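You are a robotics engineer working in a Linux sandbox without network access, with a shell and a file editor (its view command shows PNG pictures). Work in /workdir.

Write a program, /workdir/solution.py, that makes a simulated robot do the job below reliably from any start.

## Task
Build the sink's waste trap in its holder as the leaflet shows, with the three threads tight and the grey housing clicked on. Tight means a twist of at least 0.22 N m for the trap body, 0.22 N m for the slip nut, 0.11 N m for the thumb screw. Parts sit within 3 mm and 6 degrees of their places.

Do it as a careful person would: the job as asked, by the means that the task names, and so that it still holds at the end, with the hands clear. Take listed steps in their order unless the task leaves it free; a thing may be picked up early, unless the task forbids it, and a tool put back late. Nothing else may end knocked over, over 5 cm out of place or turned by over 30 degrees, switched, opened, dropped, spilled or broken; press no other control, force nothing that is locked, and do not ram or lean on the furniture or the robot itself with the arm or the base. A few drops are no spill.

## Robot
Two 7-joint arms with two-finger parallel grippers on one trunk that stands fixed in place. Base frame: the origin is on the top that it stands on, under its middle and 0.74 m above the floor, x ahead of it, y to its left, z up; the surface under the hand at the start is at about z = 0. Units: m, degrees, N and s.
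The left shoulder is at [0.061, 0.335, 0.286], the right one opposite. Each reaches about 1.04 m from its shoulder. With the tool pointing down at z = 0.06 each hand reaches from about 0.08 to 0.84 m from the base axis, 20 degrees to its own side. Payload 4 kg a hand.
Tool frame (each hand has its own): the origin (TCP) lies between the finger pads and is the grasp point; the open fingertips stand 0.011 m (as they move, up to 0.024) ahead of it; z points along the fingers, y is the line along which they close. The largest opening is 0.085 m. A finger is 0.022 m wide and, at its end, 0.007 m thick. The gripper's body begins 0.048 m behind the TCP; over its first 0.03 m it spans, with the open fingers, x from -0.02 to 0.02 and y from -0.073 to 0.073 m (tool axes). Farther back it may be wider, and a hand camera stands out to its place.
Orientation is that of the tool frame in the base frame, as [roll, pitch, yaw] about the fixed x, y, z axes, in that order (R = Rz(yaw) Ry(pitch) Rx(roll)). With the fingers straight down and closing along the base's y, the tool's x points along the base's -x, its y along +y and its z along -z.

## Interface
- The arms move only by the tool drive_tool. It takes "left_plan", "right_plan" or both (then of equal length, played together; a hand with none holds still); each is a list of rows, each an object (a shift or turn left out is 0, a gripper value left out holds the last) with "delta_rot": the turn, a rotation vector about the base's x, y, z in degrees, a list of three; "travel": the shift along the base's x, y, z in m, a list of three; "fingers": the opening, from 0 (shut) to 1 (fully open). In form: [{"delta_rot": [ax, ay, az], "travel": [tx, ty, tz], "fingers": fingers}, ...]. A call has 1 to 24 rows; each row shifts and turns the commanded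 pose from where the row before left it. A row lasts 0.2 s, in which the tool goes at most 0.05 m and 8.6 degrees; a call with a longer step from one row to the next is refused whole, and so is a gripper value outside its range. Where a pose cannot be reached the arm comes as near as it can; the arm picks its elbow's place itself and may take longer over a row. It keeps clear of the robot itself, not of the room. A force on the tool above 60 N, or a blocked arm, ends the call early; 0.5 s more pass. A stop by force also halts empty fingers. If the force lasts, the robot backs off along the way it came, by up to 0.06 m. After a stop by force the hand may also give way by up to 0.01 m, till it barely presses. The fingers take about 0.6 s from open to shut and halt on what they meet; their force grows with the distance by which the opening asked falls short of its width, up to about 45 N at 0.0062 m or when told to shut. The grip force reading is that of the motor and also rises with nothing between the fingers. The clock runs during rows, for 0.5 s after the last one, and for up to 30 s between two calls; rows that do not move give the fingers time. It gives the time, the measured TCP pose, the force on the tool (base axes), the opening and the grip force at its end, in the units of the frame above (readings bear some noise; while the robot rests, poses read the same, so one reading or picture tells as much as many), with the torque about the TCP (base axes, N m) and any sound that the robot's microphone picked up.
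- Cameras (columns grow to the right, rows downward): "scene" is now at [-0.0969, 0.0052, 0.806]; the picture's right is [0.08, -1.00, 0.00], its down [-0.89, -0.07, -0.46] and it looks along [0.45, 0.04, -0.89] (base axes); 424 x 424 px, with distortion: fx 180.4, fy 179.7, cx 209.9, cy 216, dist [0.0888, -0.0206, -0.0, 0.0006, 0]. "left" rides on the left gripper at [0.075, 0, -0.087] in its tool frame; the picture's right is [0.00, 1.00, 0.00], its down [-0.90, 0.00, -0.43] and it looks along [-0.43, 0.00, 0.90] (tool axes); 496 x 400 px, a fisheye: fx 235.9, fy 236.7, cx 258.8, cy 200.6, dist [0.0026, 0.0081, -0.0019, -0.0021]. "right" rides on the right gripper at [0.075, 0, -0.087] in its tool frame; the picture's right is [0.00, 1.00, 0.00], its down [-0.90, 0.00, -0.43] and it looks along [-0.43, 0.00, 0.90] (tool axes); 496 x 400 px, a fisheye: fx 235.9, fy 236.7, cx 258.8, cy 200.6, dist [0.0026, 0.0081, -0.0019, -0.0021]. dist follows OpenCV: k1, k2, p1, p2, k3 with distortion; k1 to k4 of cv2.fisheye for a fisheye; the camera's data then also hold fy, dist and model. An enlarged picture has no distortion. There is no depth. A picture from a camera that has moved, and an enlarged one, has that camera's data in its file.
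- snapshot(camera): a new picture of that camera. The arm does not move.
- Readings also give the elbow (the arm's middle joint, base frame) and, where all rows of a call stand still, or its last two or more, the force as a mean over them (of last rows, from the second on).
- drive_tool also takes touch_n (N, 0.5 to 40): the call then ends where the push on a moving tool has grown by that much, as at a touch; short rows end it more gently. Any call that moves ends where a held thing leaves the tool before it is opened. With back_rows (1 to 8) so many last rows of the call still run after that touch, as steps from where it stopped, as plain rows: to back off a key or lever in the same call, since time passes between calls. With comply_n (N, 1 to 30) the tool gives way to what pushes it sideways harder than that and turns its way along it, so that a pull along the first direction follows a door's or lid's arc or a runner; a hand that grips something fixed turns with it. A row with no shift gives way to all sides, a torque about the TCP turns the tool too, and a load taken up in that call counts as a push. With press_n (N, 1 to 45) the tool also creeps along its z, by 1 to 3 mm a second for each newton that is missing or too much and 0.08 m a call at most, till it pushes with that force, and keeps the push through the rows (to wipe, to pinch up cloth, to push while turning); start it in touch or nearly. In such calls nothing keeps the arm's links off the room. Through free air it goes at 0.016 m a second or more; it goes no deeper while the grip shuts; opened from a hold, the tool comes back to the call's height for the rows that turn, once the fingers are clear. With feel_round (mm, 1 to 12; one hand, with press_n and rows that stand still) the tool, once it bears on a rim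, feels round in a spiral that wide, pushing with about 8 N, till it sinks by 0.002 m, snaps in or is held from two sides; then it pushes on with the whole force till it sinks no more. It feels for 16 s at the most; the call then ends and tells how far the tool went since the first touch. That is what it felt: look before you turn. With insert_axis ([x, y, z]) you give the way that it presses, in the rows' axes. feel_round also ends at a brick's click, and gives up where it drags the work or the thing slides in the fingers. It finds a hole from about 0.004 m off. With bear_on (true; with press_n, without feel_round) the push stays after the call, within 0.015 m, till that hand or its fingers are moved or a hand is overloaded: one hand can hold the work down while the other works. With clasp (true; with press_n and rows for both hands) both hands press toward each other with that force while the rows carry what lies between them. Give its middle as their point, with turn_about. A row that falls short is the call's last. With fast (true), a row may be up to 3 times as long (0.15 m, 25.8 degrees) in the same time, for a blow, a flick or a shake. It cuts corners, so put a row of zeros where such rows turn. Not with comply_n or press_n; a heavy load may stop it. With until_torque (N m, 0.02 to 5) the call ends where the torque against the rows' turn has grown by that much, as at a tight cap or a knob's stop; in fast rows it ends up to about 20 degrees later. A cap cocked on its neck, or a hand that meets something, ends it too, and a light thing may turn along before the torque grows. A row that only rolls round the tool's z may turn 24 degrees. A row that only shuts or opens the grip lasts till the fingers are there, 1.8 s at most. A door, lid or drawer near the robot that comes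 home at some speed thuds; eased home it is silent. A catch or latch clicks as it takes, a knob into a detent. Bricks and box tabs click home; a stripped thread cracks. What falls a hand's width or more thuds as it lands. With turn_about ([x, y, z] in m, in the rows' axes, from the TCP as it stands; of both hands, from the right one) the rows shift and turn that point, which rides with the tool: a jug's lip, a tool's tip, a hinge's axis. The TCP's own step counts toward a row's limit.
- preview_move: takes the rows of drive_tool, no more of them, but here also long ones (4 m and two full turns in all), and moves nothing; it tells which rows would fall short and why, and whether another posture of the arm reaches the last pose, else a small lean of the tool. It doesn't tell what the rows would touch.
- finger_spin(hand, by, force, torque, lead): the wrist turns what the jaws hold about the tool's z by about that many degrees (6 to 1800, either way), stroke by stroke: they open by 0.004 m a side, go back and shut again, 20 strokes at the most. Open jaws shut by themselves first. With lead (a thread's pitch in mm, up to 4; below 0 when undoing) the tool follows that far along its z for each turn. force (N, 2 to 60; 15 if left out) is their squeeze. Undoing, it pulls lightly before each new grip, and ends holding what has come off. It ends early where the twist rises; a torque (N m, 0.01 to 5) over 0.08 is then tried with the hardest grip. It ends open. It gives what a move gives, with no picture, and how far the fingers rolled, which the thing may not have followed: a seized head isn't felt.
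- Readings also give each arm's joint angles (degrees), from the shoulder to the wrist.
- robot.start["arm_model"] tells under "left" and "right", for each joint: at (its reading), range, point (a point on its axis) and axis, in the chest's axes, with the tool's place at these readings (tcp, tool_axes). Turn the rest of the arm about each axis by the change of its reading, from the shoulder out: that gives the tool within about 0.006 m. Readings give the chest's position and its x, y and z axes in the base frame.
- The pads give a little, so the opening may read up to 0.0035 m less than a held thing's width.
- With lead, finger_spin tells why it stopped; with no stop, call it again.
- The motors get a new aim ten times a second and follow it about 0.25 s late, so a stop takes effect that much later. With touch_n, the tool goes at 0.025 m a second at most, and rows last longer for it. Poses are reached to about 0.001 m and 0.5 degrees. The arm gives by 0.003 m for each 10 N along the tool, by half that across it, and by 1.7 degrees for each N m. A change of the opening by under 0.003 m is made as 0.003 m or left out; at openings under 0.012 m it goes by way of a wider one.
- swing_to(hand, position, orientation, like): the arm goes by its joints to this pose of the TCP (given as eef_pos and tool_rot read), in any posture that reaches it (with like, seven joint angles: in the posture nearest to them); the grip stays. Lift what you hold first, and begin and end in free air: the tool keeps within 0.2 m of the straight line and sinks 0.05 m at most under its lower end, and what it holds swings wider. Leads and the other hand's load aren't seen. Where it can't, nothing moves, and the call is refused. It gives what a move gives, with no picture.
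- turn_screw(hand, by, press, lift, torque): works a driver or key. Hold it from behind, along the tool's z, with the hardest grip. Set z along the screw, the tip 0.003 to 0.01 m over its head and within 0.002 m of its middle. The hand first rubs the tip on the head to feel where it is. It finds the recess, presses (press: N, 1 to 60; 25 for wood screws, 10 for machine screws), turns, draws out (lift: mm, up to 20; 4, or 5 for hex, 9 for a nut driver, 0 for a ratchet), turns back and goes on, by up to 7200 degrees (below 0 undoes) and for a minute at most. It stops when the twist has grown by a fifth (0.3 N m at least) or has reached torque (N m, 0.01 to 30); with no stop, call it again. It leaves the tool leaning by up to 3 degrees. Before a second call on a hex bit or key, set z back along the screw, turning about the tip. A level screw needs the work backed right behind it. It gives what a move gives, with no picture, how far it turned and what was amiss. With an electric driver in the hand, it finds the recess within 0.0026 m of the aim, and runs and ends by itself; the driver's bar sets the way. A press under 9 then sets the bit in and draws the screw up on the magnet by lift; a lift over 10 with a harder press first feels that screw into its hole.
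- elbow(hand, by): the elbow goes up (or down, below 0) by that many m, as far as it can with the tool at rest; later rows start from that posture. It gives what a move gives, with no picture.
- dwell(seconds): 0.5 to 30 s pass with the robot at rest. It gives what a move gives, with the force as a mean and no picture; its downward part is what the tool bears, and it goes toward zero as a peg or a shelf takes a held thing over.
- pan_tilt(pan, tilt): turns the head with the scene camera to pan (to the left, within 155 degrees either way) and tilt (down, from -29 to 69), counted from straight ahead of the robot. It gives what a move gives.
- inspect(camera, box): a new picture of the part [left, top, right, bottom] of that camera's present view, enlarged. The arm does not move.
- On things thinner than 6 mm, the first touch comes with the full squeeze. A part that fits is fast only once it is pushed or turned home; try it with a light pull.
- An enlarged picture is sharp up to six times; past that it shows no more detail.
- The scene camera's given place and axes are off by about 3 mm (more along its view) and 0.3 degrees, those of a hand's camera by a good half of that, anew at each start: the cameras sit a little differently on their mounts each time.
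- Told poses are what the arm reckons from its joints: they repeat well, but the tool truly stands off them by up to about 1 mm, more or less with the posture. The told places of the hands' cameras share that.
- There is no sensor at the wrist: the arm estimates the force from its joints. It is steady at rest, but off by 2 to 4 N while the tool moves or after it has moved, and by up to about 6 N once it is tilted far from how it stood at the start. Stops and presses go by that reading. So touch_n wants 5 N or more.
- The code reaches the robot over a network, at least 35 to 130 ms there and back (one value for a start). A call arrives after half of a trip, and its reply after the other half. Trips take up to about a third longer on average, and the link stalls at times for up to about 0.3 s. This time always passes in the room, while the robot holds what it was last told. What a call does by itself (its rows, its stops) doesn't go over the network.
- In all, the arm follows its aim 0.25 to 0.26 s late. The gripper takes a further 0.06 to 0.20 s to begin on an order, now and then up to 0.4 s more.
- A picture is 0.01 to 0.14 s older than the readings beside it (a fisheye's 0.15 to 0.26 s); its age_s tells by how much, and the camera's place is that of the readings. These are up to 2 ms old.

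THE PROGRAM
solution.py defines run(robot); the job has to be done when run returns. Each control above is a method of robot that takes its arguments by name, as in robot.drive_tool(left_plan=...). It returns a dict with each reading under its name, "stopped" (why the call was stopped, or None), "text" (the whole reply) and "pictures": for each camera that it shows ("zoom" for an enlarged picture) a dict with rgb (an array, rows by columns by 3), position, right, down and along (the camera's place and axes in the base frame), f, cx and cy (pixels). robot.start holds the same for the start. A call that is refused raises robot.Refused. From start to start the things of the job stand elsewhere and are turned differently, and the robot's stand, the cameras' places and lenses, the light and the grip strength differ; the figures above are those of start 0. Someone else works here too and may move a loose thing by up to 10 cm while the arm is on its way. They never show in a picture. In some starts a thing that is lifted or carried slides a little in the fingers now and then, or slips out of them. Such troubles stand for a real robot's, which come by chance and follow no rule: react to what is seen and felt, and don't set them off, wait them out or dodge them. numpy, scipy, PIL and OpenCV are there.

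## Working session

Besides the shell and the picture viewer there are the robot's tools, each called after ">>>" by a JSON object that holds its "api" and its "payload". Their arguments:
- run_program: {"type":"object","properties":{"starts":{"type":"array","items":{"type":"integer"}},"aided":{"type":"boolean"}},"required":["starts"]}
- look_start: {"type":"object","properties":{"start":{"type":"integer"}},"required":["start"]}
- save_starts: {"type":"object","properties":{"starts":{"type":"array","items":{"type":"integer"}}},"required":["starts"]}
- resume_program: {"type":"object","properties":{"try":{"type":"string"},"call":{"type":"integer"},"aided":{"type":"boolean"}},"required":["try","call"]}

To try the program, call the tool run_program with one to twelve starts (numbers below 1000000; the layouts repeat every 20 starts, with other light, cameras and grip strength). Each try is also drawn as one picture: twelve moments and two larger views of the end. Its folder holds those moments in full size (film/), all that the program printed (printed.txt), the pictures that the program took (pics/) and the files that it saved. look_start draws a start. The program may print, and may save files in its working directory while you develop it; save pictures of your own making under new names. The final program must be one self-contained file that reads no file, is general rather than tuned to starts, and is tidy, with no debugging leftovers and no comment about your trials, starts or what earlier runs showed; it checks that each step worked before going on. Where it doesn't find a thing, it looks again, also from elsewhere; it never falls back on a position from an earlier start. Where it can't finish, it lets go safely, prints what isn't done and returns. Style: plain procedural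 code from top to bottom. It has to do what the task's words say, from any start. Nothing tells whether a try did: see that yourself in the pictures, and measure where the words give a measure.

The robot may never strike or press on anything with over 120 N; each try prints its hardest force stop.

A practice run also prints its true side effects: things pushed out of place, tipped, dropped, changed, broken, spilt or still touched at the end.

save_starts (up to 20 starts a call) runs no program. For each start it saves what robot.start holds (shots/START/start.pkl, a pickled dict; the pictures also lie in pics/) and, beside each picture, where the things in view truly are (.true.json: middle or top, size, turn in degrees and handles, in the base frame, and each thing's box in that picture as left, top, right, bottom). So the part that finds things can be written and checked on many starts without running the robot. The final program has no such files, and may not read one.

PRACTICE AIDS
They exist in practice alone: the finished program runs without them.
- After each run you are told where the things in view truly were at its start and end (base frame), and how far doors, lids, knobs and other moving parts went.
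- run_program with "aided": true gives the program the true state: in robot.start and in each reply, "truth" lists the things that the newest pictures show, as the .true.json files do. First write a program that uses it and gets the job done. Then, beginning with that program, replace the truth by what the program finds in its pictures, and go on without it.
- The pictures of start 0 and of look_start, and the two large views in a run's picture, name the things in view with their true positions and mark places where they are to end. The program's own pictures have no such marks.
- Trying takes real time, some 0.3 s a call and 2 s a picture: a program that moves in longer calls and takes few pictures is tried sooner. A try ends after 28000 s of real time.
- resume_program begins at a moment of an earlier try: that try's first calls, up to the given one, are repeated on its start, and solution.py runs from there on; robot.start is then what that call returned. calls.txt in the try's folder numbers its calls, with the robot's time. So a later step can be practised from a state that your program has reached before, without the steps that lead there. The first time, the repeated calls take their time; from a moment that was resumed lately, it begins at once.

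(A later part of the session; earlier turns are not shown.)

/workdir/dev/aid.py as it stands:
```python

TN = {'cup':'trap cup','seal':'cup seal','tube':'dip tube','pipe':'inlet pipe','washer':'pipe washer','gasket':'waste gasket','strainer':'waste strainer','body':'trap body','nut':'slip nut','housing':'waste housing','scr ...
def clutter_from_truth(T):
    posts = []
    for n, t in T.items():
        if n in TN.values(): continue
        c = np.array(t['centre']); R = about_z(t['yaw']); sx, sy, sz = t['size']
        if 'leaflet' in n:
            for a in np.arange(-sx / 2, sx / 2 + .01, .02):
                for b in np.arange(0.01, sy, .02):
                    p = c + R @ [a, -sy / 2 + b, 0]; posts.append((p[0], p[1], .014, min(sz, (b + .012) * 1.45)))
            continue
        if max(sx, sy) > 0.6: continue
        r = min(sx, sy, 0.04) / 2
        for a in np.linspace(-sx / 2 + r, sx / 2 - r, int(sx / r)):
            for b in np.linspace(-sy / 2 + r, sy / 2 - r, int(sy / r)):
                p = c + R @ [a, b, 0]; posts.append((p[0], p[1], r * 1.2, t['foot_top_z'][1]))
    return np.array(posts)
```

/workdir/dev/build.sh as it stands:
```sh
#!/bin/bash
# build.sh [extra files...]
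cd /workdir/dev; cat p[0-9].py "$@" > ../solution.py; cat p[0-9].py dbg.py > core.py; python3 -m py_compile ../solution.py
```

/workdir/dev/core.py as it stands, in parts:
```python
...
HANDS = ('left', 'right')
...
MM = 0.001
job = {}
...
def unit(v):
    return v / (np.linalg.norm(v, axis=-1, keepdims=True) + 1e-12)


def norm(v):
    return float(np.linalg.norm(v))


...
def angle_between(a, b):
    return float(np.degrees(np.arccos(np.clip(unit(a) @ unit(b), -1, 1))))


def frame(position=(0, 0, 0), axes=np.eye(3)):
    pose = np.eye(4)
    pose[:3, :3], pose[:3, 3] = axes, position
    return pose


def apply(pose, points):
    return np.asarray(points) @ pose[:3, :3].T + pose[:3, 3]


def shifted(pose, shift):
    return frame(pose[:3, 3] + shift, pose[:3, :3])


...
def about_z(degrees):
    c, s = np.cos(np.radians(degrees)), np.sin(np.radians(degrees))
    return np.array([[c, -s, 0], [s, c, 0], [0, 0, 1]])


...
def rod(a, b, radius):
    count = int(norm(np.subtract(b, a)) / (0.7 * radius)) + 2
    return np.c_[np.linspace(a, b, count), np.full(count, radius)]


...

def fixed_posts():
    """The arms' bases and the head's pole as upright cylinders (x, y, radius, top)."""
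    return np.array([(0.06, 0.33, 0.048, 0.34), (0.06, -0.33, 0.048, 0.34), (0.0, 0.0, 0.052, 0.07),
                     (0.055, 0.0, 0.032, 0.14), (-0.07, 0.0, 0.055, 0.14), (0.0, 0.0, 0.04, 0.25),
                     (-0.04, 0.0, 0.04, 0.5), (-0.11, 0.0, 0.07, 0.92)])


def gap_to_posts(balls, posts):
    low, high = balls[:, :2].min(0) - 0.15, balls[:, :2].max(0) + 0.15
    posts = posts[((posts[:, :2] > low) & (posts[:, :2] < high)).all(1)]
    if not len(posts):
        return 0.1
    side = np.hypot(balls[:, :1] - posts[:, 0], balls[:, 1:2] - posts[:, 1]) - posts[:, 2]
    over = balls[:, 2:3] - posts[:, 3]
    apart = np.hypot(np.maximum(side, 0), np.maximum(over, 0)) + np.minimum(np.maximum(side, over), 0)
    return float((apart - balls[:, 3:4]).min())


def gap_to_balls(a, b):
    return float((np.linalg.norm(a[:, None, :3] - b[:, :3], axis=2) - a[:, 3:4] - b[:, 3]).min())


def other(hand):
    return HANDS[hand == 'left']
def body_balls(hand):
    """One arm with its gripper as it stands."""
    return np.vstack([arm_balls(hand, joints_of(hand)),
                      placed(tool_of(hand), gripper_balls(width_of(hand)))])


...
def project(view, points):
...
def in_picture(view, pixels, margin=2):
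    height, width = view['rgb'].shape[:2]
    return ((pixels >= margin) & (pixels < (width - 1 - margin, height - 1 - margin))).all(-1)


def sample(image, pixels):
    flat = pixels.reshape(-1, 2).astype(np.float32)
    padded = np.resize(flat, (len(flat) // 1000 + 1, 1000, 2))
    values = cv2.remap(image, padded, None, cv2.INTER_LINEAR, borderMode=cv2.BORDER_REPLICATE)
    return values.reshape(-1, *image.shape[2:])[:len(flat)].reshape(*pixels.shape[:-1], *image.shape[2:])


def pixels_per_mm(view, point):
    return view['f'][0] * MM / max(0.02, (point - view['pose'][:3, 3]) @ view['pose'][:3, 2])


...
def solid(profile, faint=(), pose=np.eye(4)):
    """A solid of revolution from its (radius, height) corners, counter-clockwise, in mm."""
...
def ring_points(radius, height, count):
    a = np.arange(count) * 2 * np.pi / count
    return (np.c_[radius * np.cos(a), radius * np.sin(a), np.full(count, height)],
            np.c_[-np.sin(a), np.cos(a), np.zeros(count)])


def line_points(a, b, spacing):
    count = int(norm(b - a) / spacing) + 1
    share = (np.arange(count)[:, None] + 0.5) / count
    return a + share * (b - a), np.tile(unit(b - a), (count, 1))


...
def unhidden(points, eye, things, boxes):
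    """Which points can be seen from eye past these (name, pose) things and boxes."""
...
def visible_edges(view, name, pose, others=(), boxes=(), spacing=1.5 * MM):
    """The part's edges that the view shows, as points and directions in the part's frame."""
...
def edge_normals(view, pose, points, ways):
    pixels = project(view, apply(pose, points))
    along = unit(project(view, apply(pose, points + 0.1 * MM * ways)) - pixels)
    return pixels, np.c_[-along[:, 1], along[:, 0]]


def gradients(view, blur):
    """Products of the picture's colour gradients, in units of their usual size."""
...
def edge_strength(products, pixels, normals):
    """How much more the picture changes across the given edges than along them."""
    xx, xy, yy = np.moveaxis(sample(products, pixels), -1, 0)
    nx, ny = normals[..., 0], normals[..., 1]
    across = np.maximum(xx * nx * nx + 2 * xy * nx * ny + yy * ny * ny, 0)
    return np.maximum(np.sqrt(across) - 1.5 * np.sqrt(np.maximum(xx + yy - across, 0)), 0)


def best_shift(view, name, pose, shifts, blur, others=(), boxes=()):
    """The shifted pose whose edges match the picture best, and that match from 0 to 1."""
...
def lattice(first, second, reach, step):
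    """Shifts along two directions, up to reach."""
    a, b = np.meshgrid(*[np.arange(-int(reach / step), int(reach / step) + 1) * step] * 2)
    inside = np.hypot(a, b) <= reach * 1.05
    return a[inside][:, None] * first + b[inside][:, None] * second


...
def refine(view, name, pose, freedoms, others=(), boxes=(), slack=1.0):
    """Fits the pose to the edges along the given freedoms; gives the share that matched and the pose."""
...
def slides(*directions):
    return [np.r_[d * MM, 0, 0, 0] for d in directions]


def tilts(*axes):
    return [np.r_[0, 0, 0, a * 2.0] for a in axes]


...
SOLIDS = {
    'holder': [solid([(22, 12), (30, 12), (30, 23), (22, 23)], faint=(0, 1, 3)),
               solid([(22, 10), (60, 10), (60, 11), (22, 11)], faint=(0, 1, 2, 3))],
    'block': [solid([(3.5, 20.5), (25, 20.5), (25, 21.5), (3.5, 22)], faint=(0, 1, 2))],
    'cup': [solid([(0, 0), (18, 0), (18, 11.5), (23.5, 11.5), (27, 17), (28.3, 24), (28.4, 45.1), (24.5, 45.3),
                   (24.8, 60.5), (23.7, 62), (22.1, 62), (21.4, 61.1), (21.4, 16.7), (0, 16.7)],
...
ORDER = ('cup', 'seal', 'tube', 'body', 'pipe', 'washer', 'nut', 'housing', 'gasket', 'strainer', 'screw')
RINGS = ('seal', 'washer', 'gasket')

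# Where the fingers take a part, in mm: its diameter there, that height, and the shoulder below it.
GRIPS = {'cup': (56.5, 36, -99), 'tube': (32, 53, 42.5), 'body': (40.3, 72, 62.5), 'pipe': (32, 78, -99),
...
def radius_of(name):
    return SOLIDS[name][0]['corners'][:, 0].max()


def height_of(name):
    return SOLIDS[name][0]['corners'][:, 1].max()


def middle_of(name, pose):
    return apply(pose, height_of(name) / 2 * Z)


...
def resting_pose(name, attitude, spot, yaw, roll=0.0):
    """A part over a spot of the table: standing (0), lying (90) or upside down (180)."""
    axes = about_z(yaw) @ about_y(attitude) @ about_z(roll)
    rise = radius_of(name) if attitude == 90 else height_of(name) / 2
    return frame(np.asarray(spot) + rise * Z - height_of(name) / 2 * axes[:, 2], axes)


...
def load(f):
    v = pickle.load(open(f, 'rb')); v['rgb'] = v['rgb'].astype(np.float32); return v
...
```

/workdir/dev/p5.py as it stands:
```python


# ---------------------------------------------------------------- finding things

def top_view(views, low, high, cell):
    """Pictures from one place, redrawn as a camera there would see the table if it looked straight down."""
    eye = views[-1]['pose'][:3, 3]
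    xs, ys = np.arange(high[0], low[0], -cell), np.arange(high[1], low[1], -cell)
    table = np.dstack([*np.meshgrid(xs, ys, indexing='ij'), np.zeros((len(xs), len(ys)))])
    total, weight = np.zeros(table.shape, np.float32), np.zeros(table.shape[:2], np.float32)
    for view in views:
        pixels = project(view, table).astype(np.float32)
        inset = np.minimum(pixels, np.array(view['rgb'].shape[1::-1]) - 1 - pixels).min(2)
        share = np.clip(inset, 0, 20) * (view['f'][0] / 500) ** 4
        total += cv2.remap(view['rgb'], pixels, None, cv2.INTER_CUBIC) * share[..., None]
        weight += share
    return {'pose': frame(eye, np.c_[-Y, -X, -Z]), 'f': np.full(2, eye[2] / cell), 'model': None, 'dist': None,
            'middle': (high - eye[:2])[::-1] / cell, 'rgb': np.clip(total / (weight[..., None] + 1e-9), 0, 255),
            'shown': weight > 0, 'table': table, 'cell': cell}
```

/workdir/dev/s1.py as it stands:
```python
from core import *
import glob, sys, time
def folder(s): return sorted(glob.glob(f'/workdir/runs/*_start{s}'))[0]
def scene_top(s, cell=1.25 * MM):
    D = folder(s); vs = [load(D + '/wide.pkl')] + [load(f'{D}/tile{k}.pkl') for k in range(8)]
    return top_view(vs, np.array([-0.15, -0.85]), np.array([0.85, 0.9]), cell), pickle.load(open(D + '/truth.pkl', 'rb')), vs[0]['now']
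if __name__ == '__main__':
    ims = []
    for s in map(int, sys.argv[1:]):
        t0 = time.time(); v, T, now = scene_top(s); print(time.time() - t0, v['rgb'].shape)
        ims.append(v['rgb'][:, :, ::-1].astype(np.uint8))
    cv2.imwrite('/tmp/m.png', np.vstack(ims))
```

View /tmp/m.png

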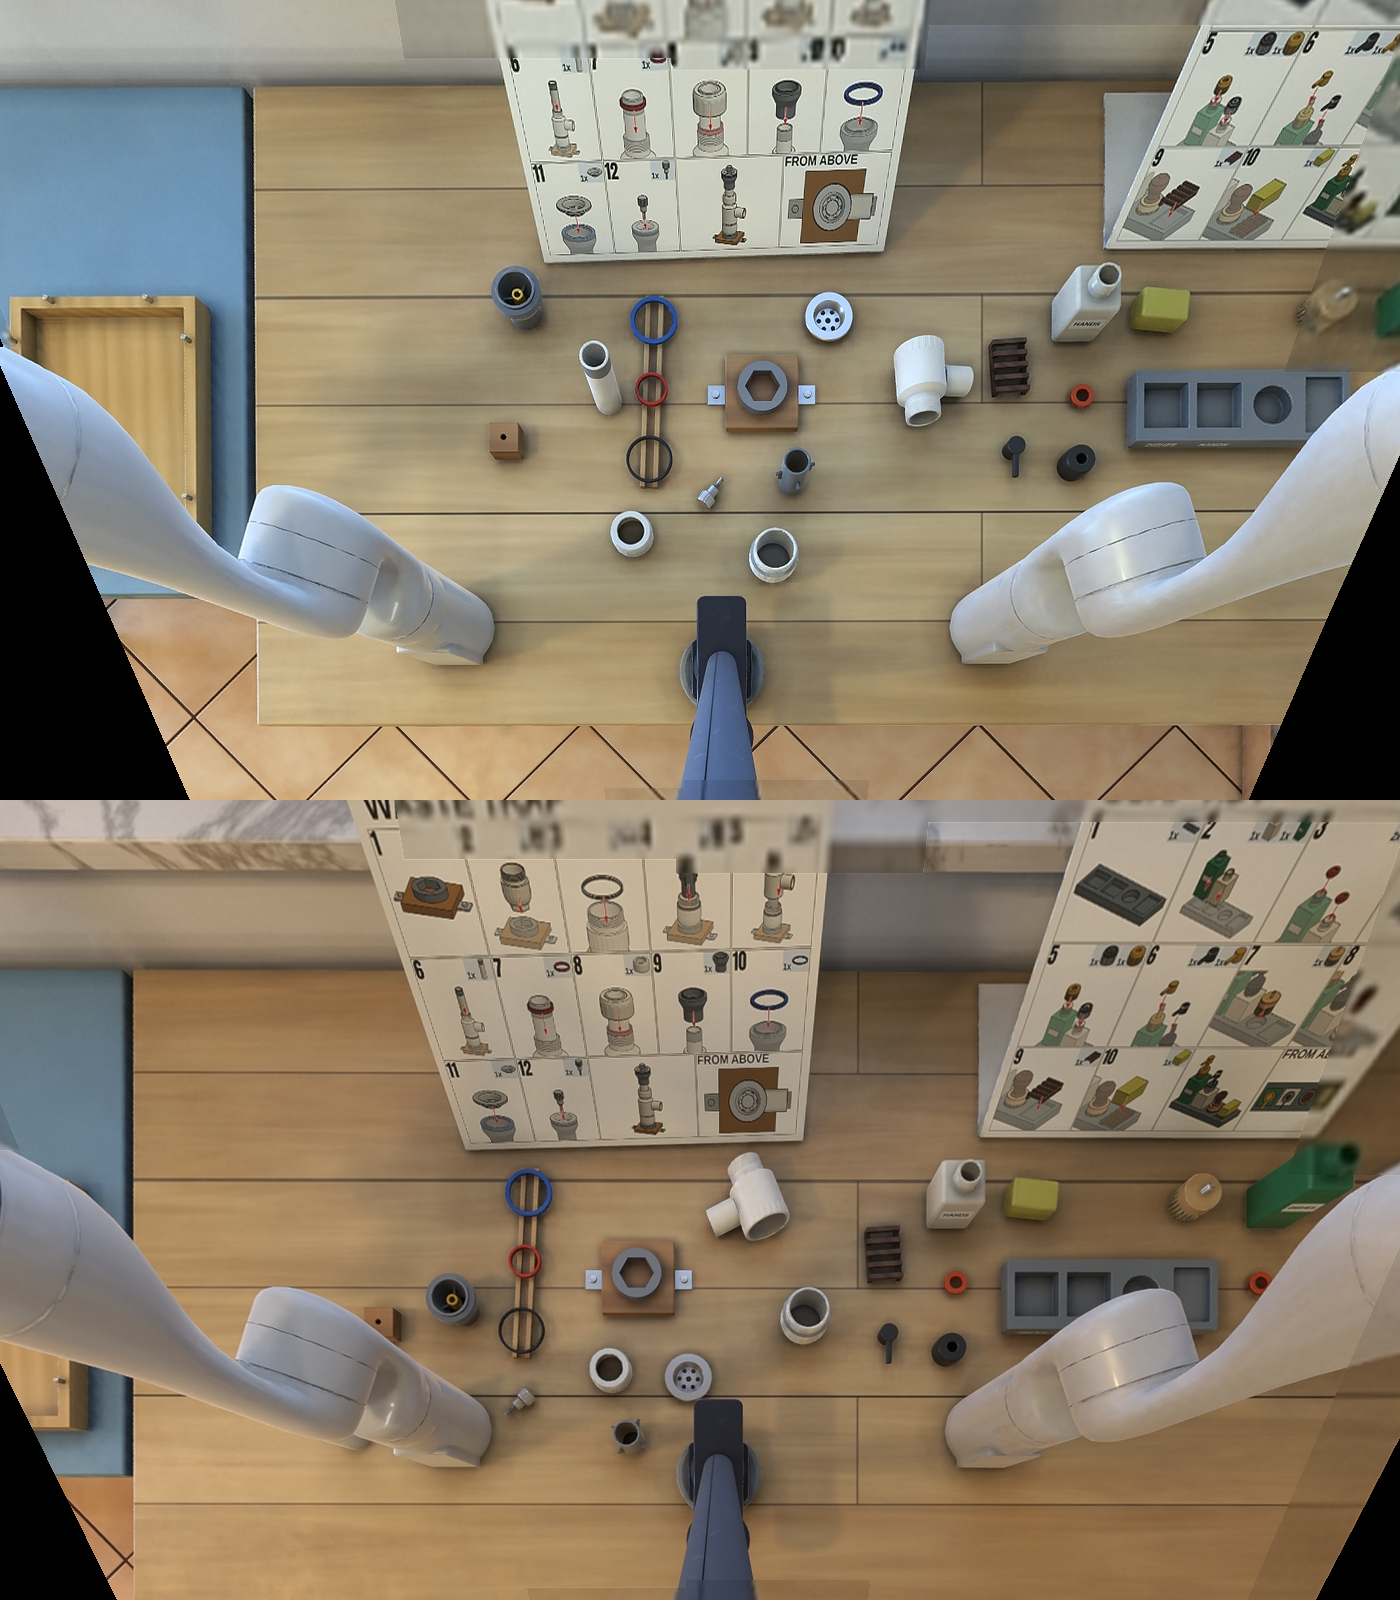

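```bash
cd /workdir/dev; cat >> p5.py <<'EOF'


def tones(rgb):
    """Brightness, redness and yellowness, all as logarithms."""
    r, g, b = np.moveaxis(np.log(rgb + 6), -1, 0)
    return np.stack([(r + g + b) / 3, r - g, g - b], -1)


def against_table(view):
    """The view's tones less those that the bare table has there."""
    tone = tones(cv2.GaussianBlur(view['rgb'], (0, 0), 1.0))
    x, y = view['table'][..., 0], view['table'][..., 1]
    wood = view['shown'] & (tone[..., 1] > 0.03) & (tone[..., 2] > 0.12) & (x > 0.05) & (x < 0.45)
    table = np.median(tone[wood & (np.abs(y - np.median(y[view['shown']])) < 0.35)], 0)
    coarse = tone[::8, ::8]
    for reach in (0.10, 0.06, 0.04):
        miss = (coarse - table) / (0.35, 0.09, 0.15)
        weight = (np.exp(-(miss ** 2).sum(2, keepdims=True)) * view['shown'][::8, ::8, None]).astype(np.float32)
        sums = cv2.GaussianBlur(np.dstack([coarse * weight, weight]), (0, 0), reach / 8 / view['cell'])
        table = (sums[..., :3] + 0.05 * table) / (sums[..., 3:] + 0.05)
    return tone - cv2.resize(table.astype(np.float32), tone.shape[1::-1])
EOF
./build.sh dbg.py e28.py; cat > s2.py <<'EOF'
from s1 import *
exec(open('aid.py').read())
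def true_poses(T):
    P = {}
    for n, tn in TN.items():
        if tn not in T: continue
        t = T[tn]; c = np.array(t['centre'])
        if n == 'body':
            c = c - 0.0165 * about_z(t['yaw'])[:, 0]; P[n] = resting_pose(n, 90, c * [1, 1, 0], t['yaw'] - 90, 80)
        elif n == 'screw': P[n] = resting_pose(n, 90, c * [1, 1, 0], t['yaw'] + 180)
        else: P[n] = frame([c[0], c[1], t['foot_top_z'][0]])
    return P
if __name__ == '__main__':
    RINGZ = {'cup': (23, 62), 'seal': (26.7, 3.9), 'tube': (14.4, 60), 'pipe': (14.4, 96), 'washer': (18.2, 6.1), 'nut': (20.5, 24.2), 'housing': (26, 42.4), 'gasket': (26.2, 4.6), 'strainer': (24.5, 12.1), 'block': (11, 22)}
    S = {n: [] for n in [*RINGZ, 'body', 'screw']}; ims = []
    for s in range(100, 120):
        v, T, now = scene_top(s); Q = against_table(v); P = true_poses(T)
        pickle.dump((v['rgb'].astype(np.uint8), v['shown'], v['pose'], T, now), open(f'/tmp/top{s}.pkl', 'wb'))
        for n, p in P.items():
            if n in RINGZ:
                _, p = best_shift(v, n, p, lattice(X, Y, 8 * MM, MM), 1.0); pts = apply(p, ring_points(RINGZ[n][0] * MM, RINGZ[n][1] * MM, 24)[0])
            else: pts = apply(p, np.linspace(.5, .9, 9)[:, None] * height_of(n) * Z) + radius_of(n) * .5 * Z
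            S[n].append(np.median(sample(Q, project(v, pts)), 0))
        m = np.linalg.norm(Q / (0.75, 0.14, 0.22), axis=2)
        im = v['rgb'][:, :, ::-1].astype(np.uint8).copy(); im[m > 1] = im[m > 1] // 2 + np.uint8([127, 0, 127]); ims.append(cv2.resize(im[130:730, 200:1200], (500, 300), interpolation=cv2.INTER_AREA))
    for n in S: print(f'{n:9s}', np.percentile(S[n], 10, 0).round(2), np.median(S[n], 0).round(2), np.percentile(S[n], 90, 0).round(2))
    cv2.imwrite('/tmp/m.png', np.vstack([np.hstack(ims[i:i + 4]) for i in range(0, 20, 4)]))
EOF
python3 s2.py
```

```text
cup       [ 0.27 -0.15 -0.25] [ 0.32 -0.14 -0.23] [ 0.39 -0.13 -0.22]
seal      [-0.94 -0.07 -0.19] [-0.89 -0.05 -0.17] [-0.86 -0.04 -0.14]
tube      [-0.19 -0.18 -0.3 ] [-0.13 -0.16 -0.28] [-0.06 -0.14 -0.26]
pipe      [ 0.29 -0.16 -0.25] [ 0.34 -0.14 -0.22] [ 0.4  -0.11 -0.19]
washer    [-0.49  0.59 -0.14] [-0.44  0.62 -0.12] [-0.38  0.67 -0.11]
nut       [ 0.38 -0.16 -0.27] [ 0.43 -0.15 -0.25] [ 0.47 -0.14 -0.23]
housing   [-0.25 -0.21 -0.36] [-0.19 -0.2  -0.33] [-0.09 -0.18 -0.31]
gasket    [-0.35 -0.53 -0.77] [-0.32 -0.5  -0.76] [-0.29 -0.46 -0.72]
strainer  [ 0.11 -0.24 -0.37] [ 0.17 -0.15 -0.29] [ 0.55 -0.12 -0.25]
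block     [-0.22  0.1   0.  ] [-0.18  0.11  0.03] [-0.13  0.12  0.06]
body      [ 0.38 -0.16 -0.24] [ 0.46 -0.15 -0.23] [ 0.59 -0.13 -0.21]
screw     [-0.   -0.19 -0.33] [ 0.25 -0.14 -0.27] [ 0.41 -0.08 -0.14]
```

View /tmp/m.png

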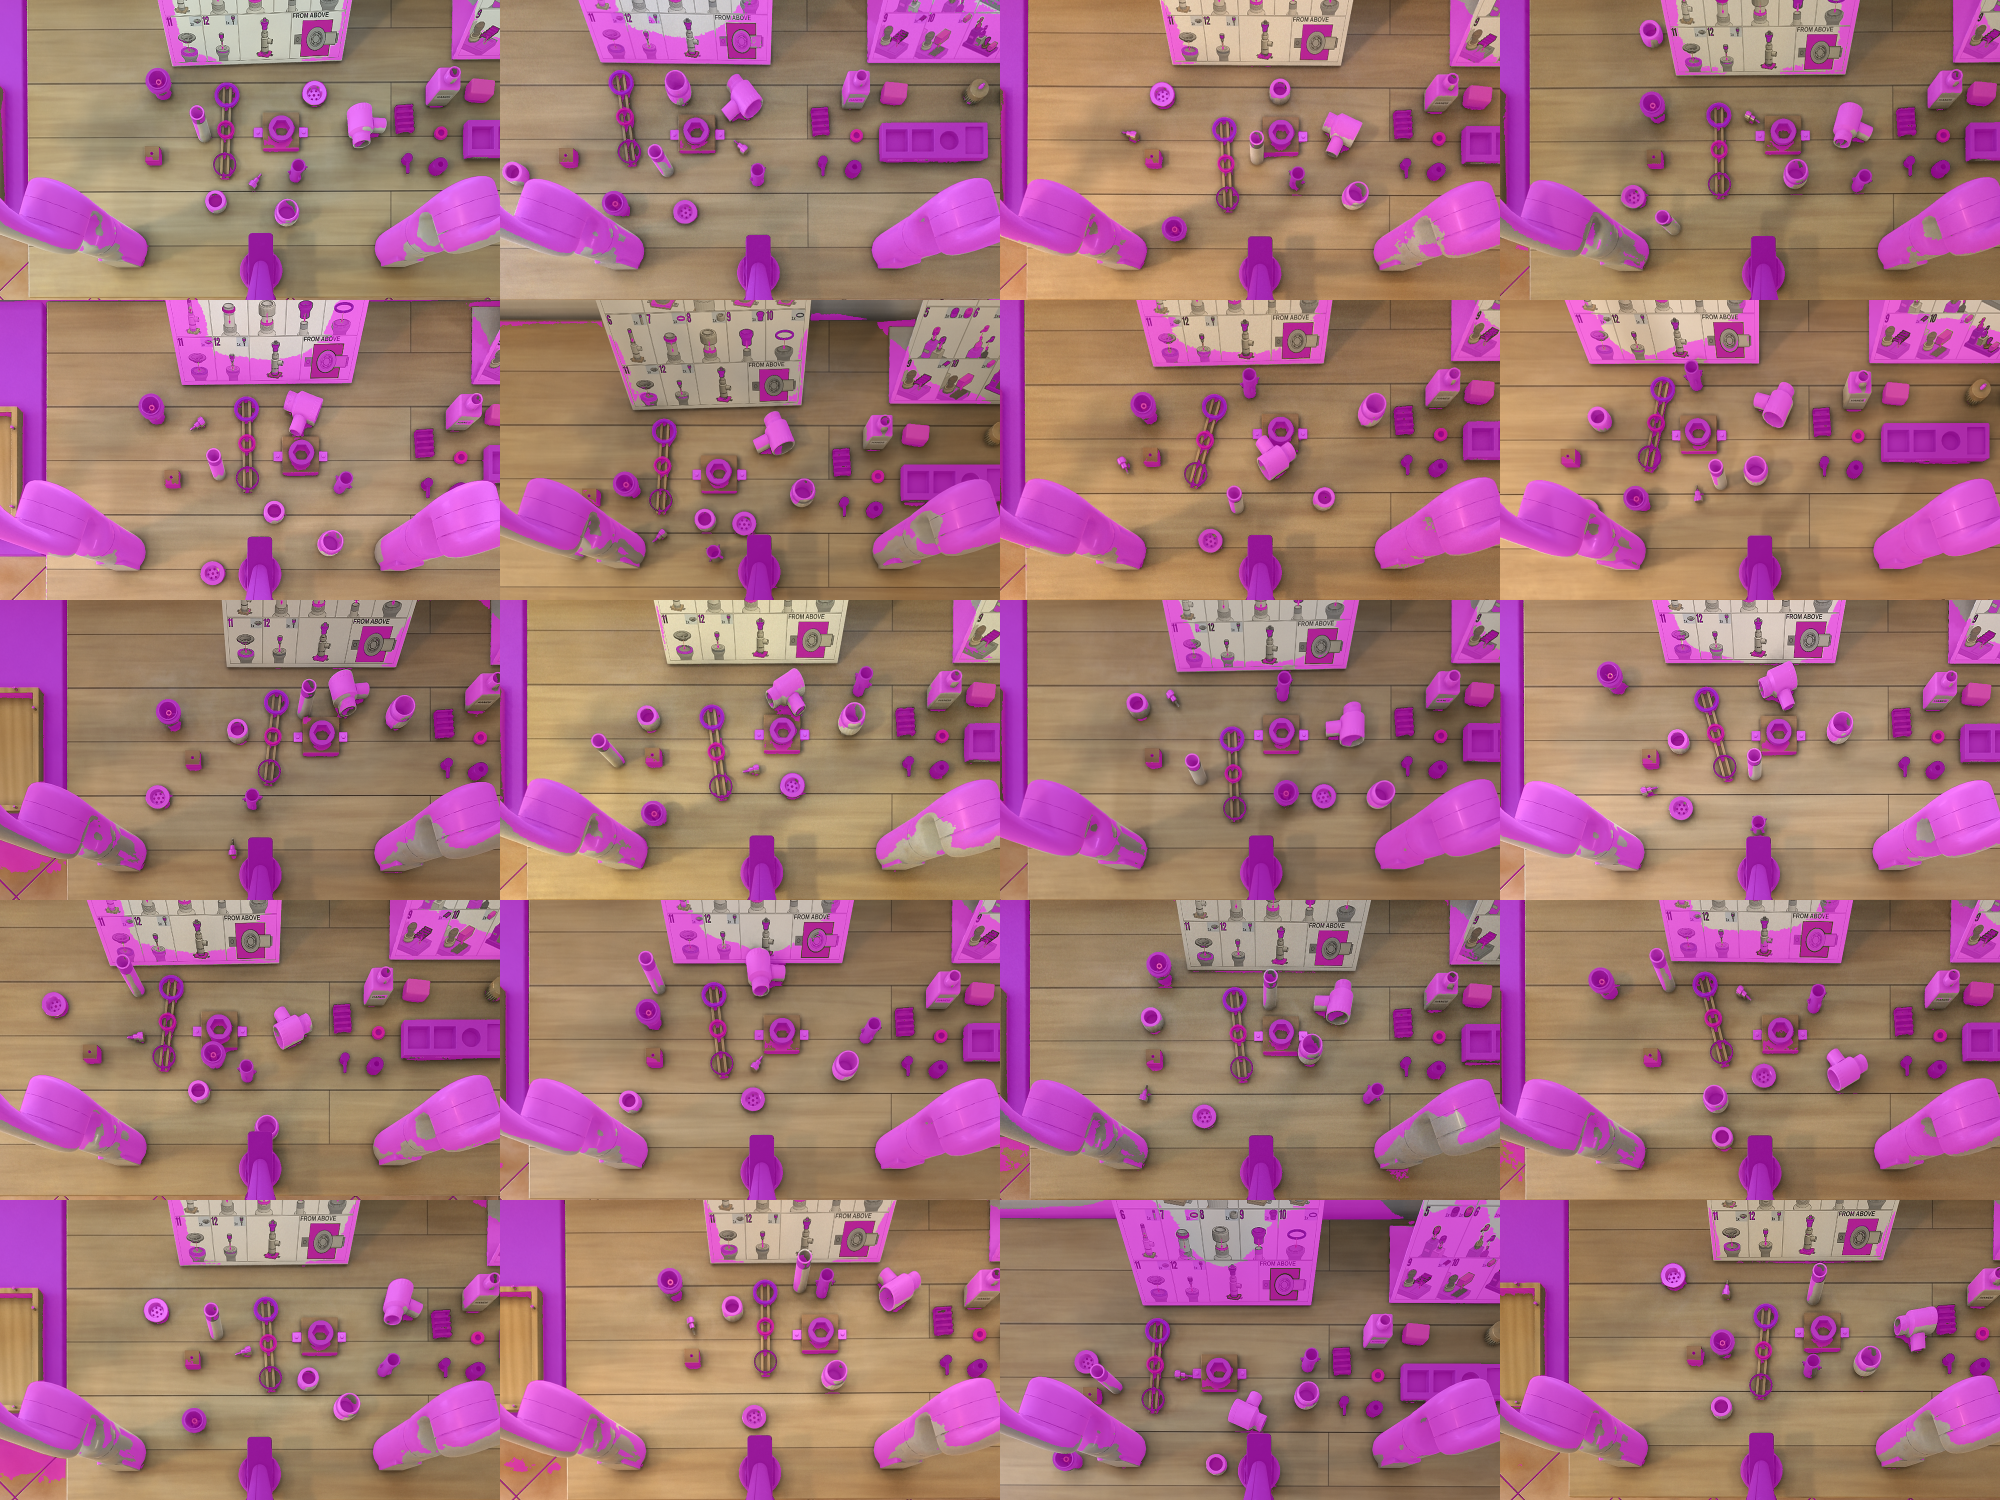

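```bash
cd /workdir/dev; python3 - <<'EOF'
s=open('p5.py').read()
s=s[:s.index('def against_table')]
s+='''def against_table(view):
    """The view's tones less those of the bare table, which are fitted as a smooth surface."""
    tone = tones(cv2.GaussianBlur(view['rgb'], (0, 0), 0.8))
    coarse, shown = tone[::8, ::8], view['shown'][::8, ::8]
    x, y, _ = np.moveaxis(view['table'][::8, ::8], -1, 0)
    wood = shown & (coarse[..., 1] > 0.03) & (coarse[..., 2] > 0.12) & (x > 0) & (x < 0.42)
    table = usual = np.median(coarse[wood], 0)
    x, y = x - x[wood].mean(), y - y[wood].mean()
    terms = np.dstack([x ** 0, x, y, x * x, x * y, y * y]).reshape(-1, 6)
    for _ in range(4):
        miss = (coarse - table) / (0.3, 0.05, 0.08)
        weighted = terms.T * (np.exp(-(miss ** 2).sum(2)) * shown).ravel()
        normal = weighted @ terms + np.diag([0, 1, 1, 3, 3, 3]) * 3
        table = usual + (terms @ np.linalg.solve(normal, weighted @ (coarse - usual).reshape(-1, 3))).reshape(coarse.shape)
    return tone - cv2.resize(table.astype(np.float32), tone.shape[1::-1])


def disc(view, radius):
    return cv2.getStructuringElement(cv2.MORPH_ELLIPSE, (2 * round(radius / view['cell']) + 1,) * 2)


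def shadow_of(view, balls):
    """The part of a top view that these balls cover."""
    cover = np.zeros(view['shown'].shape, np.uint8)
    balls = balls[balls[:, 2] < view['pose'][2, 3] - 0.03]
    for ball, pixel in zip(balls, project(view, balls[:, :3])):
        radius = ball[3] / MM * pixels_per_mm(view, ball[:3]) * 1.15
        cv2.circle(cover, pixel.round().astype(int).tolist(), int(radius) + 1, 1, -1)
    return cover.astype(bool)


def post_balls(posts):
    return np.vstack([rod((x, y, bottom), (x, y, top), radius) for x, y, radius, bottom, top in posts])


def read_table(view):
    """Adds to a top view where it shows the robot, and where anything else than the bare table."""
    view['tones'] = against_table(view)
    bright, red, yellow = np.moveaxis(view['tones'], -1, 0)
    odd = np.hypot(red / 0.085, (yellow - 0.15 * np.minimum(bright, 0)) / 0.13) > 1
    view['things'] = (odd | (bright < -0.7) | (bright > 0.45)) & view['shown']
    robot = [body_balls(hand) for hand in HANDS] + [post_balls(fixed_posts())]
    view['robot'] = shadow_of(view, np.vstack(robot))
    view['shore'] = cv2.distanceTransform((view['things'] | ~view['shown']).astype(np.uint8), cv2.DIST_L2, 3)
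    return view


def likeness(view, shade):
    """For each pixel, how near its colour is to this shade."""
    if shade not in view:
        middle, spread = np.array(SHADES[shade], np.float32)
        near = np.exp(-0.5 * (((view['tones'] - middle) / spread) ** 2).sum(2))
        view[shade] = cv2.dilate(near * view['shown'], np.ones((2, 2)))
    return view[shade]


def skin_points(view, name, pose):
    """Points spread evenly over what the view shows of the part's main solid."""
    corners, eye = SOLIDS[name][0]['corners'], view['pose'][:3, 3]
    points, areas = [], []
    for a, b in zip(corners, np.roll(corners, -1, 0)):
        out = unit(np.array([b[1] - a[1], a[0] - b[0]]))
        for radius, height in line_points(a, b, 0.012)[0] + 0.3 * MM * out:
            ring = ring_points(radius, height, 16)[0]
            normals = (unit(ring * [1, 1, 0]) * out[0] + out[1] * Z) @ pose[:3, :3].T
            facing = (normals * unit(eye - apply(pose, ring))).sum(1) * (normals[:, 2] > -0.1)
            points.append(ring)
            areas.append(np.maximum(facing, 0) * (1.3 + normals[:, 2]) * radius * min(norm(b - a), 0.012))
    points, areas = np.vstack(points), np.concatenate(areas)
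    areas = np.cumsum(areas * unhidden(apply(pose, points), eye, [(name, pose)], ()))
    return points[np.searchsorted(areas, (np.arange(32) + 0.5) / 32 * areas[-1])]


def attitudes(name, any_way):
    """The poses in which a part may rest over the origin: as it is laid out, or else any way."""
    standing = [frame(RAIL * Z * (name in RINGS), about_z(yaw)) for yaw in YAWS.get(name, [0])]
    rolls = (79, -79) if name == 'body' else (0,)
    lying = [resting_pose(name, 90, 0, yaw, roll) for yaw in range(0, 360, 15) for roll in rolls]
    if name in (*RINGS, 'holder', 'block') or not any_way:
        return lying if name in ('body', 'screw') else standing
    inverted = [resting_pose(name, 180, 0, yaw) for yaw in YAWS.get(name, [0])]
    return standing + inverted + lying * (name != 'strainer')


def resting_freedoms(name, pose):
    spun = name in YAWS or abs(pose[2, 2]) < 0.9
    rolled = name == 'body' and abs(pose[2, 2]) < 0.9
    return slides(X, Y) + tilts(*[Z] * spun, *[pose[:3, 2]] * rolled)


def colour_match(view, name, pose, shifts):
    pixels = project(view, apply(pose, skin_points(view, name, pose)) + shifts[:, None])
    return sample(likeness(view, COLOURS[name]), pixels).mean(1)


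def edge_match(view, name, pose, shifts, blur):
    points, ways = visible_edges(view, name, pose, spacing=4 * MM)
    if len(points) < 12:
        return np.zeros(len(shifts))
    normals = edge_normals(view, pose, points, ways)[1]
    pixels = project(view, apply(pose, points) + shifts[:, None])
    strength = edge_strength(gradients(view, blur * pixels_per_mm(view, pose[:3, 3])), pixels, normals)
    return (strength / (strength + 5)).mean(1)


def judged(view, name, pose):
    """A pose near this one that matches the top view best, as (score, name, pose)."""
    here = np.zeros((1, 3))
    pose = refine(view, name, pose, resting_freedoms(name, pose), slack=3.0)[1]
    colour = colour_match(view, name, pose, here)[0]
    return edge_match(view, name, pose, here, 1.0)[0] * np.sqrt(colour), name, pose


def sightings(view, name, any_way):
    """The places where the top view may show the part, as (score, name, pose)."""
    size = 2 * round(radius_of(name) / view['cell']) + 1
    share = cv2.blur(likeness(view, COLOURS[name]), (size, size))
    spots = view['table'][::3, ::3].reshape(-1, 3)
    inside = cv2.erode(view['robot'].astype(np.uint8), disc(view, 0.02))
    likely = (share > LEAST_SHARE.get(name, 0.2)) & (view['shore'] * view['cell'] < 0.04) & (inside == 0)
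    pixels = project(view, spots + min(height_of(name) / 2, 0.028) * Z)
    spots = spots[(sample(likely.astype(np.float32), pixels) > 0.5) & in_picture(view, pixels) & (spots[:, 0] < 0.68)]
    patches = np.unique((spots / 0.2).round(), axis=0, return_inverse=True)[1].ravel()
    rough = []
    for patch in np.unique(patches):
        middle = spots[patches == patch].mean(0)
        for attitude in attitudes(name, any_way):
            pose, shifts = shifted(attitude, middle), spots[patches == patch] - middle
            colour = colour_match(view, name, pose, shifts)
            best = np.argsort(-colour)[:500]
            scores = edge_match(view, name, pose, shifts[best], 1.7) * np.sqrt(colour[best])
            rough += [(scores[k], shifted(pose, shifts[best[k]])) for k in np.argsort(-scores)[:40:3]]
    chosen = []
    for _, pose in sorted(rough, key=lambda option: -option[0]):
        if len(chosen) < 6 and all(norm((pose - p)[:3, 3]) + 0.02 * norm(pose[:3, :3] - p[:3, :3]) > 0.015 for p in chosen):
            chosen.append(pose)
    return [judged(view, name, pose) for pose in chosen]
'''
open('p5.py','w').write(s)
s=open('p3.py').read()
s=s.replace('''# Where the fingers''','''RAIL = 0.009
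YAWS = {'holder': range(-20, 40, 10), 'block': range(-30, 60, 15), 'body': range(0, 360, 20)}

# Tones against the table's (brightness, redness, yellowness), and how far they may stray.
SHADES = {'white': ((0.35, -0.14, -0.22), (0.3, 0.07, 0.1)), 'grey': ((-0.3, -0.18, -0.3), (0.3, 0.08, 0.12)),
          'steel': ((0.2, -0.16, -0.28), (0.5, 0.08, 0.12)), 'black': ((-1.0, -0.06, -0.18), (0.35, 0.1, 0.15)),
          'red': ((-0.45, 0.65, -0.12), (0.35, 0.22, 0.15)), 'blue': ((-0.35, -0.5, -0.76), (0.35, 0.16, 0.22)),
          'brown': ((-0.25, 0.12, 0.03), (0.3, 0.05, 0.08))}
COLOURS = {'holder': 'grey', 'block': 'brown', 'cup': 'white', 'seal': 'black', 'tube': 'grey', 'body': 'white',
           'pipe': 'white', 'washer': 'red', 'nut': 'white', 'housing': 'grey', 'gasket': 'blue',
           'strainer': 'steel', 'screw': 'steel'}
LEAST_SHARE = {'seal': 0.05, 'washer': 0.07, 'gasket': 0.07, 'body': 0.4}

# Where the fingers''')
open('p3.py','w').write(s)
s=open('p1.py').read()
a=s.index('def fixed_posts'); b=s.index('def gap_to_balls')
s=s[:a]+'''def fixed_posts():
    """The arms' bases and the head's pole as upright cylinders (x, y, radius, bottom, top)."""
    posts = [(0.06, y, 0.048, 0, 0.34) for y in (0.33, -0.33)]
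    posts += [(0, 0, 0.052, 0, 0.046), (0, 0, 0.04, 0, 0.15)]
    posts += [(0.061, y, 0.015, 0.089, 0.108) for y in (-0.016, 0, 0.016)]
    posts += [(x, 0, 0.031, 0.089, 0.108) for x in (0.04, -0.05, -0.09)]
    posts += [(0.025 - 0.2 * z, 0, 0.036, z - 0.05, z + 0.05) for z in np.arange(0.16, 0.7, 0.1)]
    return np.array(posts + [(-0.11, 0, 0.07, 0.7, 0.92)])


def gap_to_posts(balls, posts):
    low, high = balls[:, :3].min(0) - 0.1, balls[:, :3].max(0) + 0.1
    reach = posts[:, 2:3]
    posts = posts[((posts[:, :2] + reach > low[:2]) & (posts[:, :2] - reach < high[:2])).all(1) & (posts[:, 4] > low[2])]
    if not len(posts):
        return 0.04
    side = np.hypot(balls[:, :1] - posts[:, 0], balls[:, 1:2] - posts[:, 1]) - posts[:, 2]
    over = np.maximum(balls[:, 2:3] - posts[:, 4], posts[:, 3] - balls[:, 2:3])
    apart = np.hypot(np.maximum(side, 0), np.maximum(over, 0)) + np.minimum(np.maximum(side, over), 0)
    return float((apart - balls[:, 3:4]).min())


'''+s[b:]
open('p1.py','w').write(s)
EOF
./build.sh dbg.py e28.py; cat > s3.py <<'EOF'
from s2 import *
import core
def cached(s):
    rgb, shown, pose, T, now = pickle.load(open(f'/tmp/top{s}.pkl', 'rb')); cell = 1.25 * MM; low, high = np.array([-0.15, -0.85]), np.array([0.85, 0.9]); eye = pose[:3, 3]
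    xs, ys = np.arange(high[0], low[0], -cell), np.arange(high[1], low[1], -cell)
    v = {'pose': pose, 'f': np.full(2, eye[2] / cell), 'model': None, 'dist': None, 'middle': (high - eye[:2])[::-1] / cell, 'rgb': rgb.astype(np.float32), 'shown': shown, 'cell': cell, 'table': np.dstack([*np.meshgrid(xs, ys, indexing='ij'), np.zeros((len(xs), len(ys)))])}
    job['now'] = now; return read_table(v), T
def right(n, p, P):
    if n == 'holder': return 'block' not in P or norm((p[:3, 3] - P['block'][:3, 3])[:2] - [.06, -.315]) < .04
    return n in P and norm(middle_of(n, p) - middle_of(n, P[n])) < .012 and (angle_between(p[:3, 2], P[n][:3, 2]) < 15)
if __name__ == '__main__':
    for s in map(int, sys.argv[1:]):
        t0 = time.time(); v, T = cached(s); P = true_poses(T); out = []
        for n in ('holder', 'block', *ORDER):
            S = sightings(v, n, False)
            good = max([sc for sc, _, p in S if right(n, p, P)], default=0); bad = max([sc for sc, _, p in S if not right(n, p, P)], default=0)
            out.append(f'{n[:4]} {good*100:2.0f}/{bad*100:2.0f}')
        print(s, f'{time.time()-t0:.0f}s', ' '.join(out), flush=True)
EOF
export OMP_NUM_THREADS=1 OPENBLAS_NUM_THREADS=1; (python3 s3.py $(seq 100 109) > /tmp/a.txt &  python3 s3.py $(seq 110 119) > /tmp/b.txt; wait); cat /tmp/a.txt /tmp/b.txt
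```

```text
Traceback (most recent call last):
  File "/workdir/dev/s3.py", line 15, in <module>
    S = sightings(v, n, False)
  File "/workdir/dev/core.py", line 1076, in sightings
    return [judged(view, name, pose) for pose in chosen]
            ~~~~~~^^^^^^^^^^^^^^^^^^
  File "/workdir/dev/core.py", line 1048, in judged
    pose = refine(view, name, pose, resting_freedoms(name, pose), slack=3.0)[1]
                                    ~~~~~~~~~~~~~~~~^^^^^^^^^^^^
  File "/workdir/dev/core.py", line 1027, in resting_freedoms
    return slides(X, Y) + tilts(*[Z] * spun, *[pose[:3, 2]] * rolled)
                                 ~~~~^~~~~~
TypeError: can't multiply sequence by non-int of type 'numpy.bool'
Traceback (most recent call last):
  File "/workdir/dev/s3.py", line 15, in <module>
    S = sightings(v, n, False)
  File "/workdir/dev/core.py", line 1076, in sightings
    return [judged(view, name, pose) for pose in chosen]
            ~~~~~~^^^^^^^^^^^^^^^^^^
  File "/workdir/dev/core.py", line 1048, in judged
    pose = refine(view, name, pose, resting_freedoms(name, pose), slack=3.0)[1]
                                    ~~~~~~~~~~~~~~~~^^^^^^^^^^^^
  File "/workdir/dev/core.py", line 1027, in resting_freedoms
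    return slides(X, Y) + tilts(*[Z] * spun, *[pose[:3, 2]] * rolled)
                                 ~~~~^~~~~~
TypeError: can't multiply sequence by non-int of type 'numpy.bool'
```

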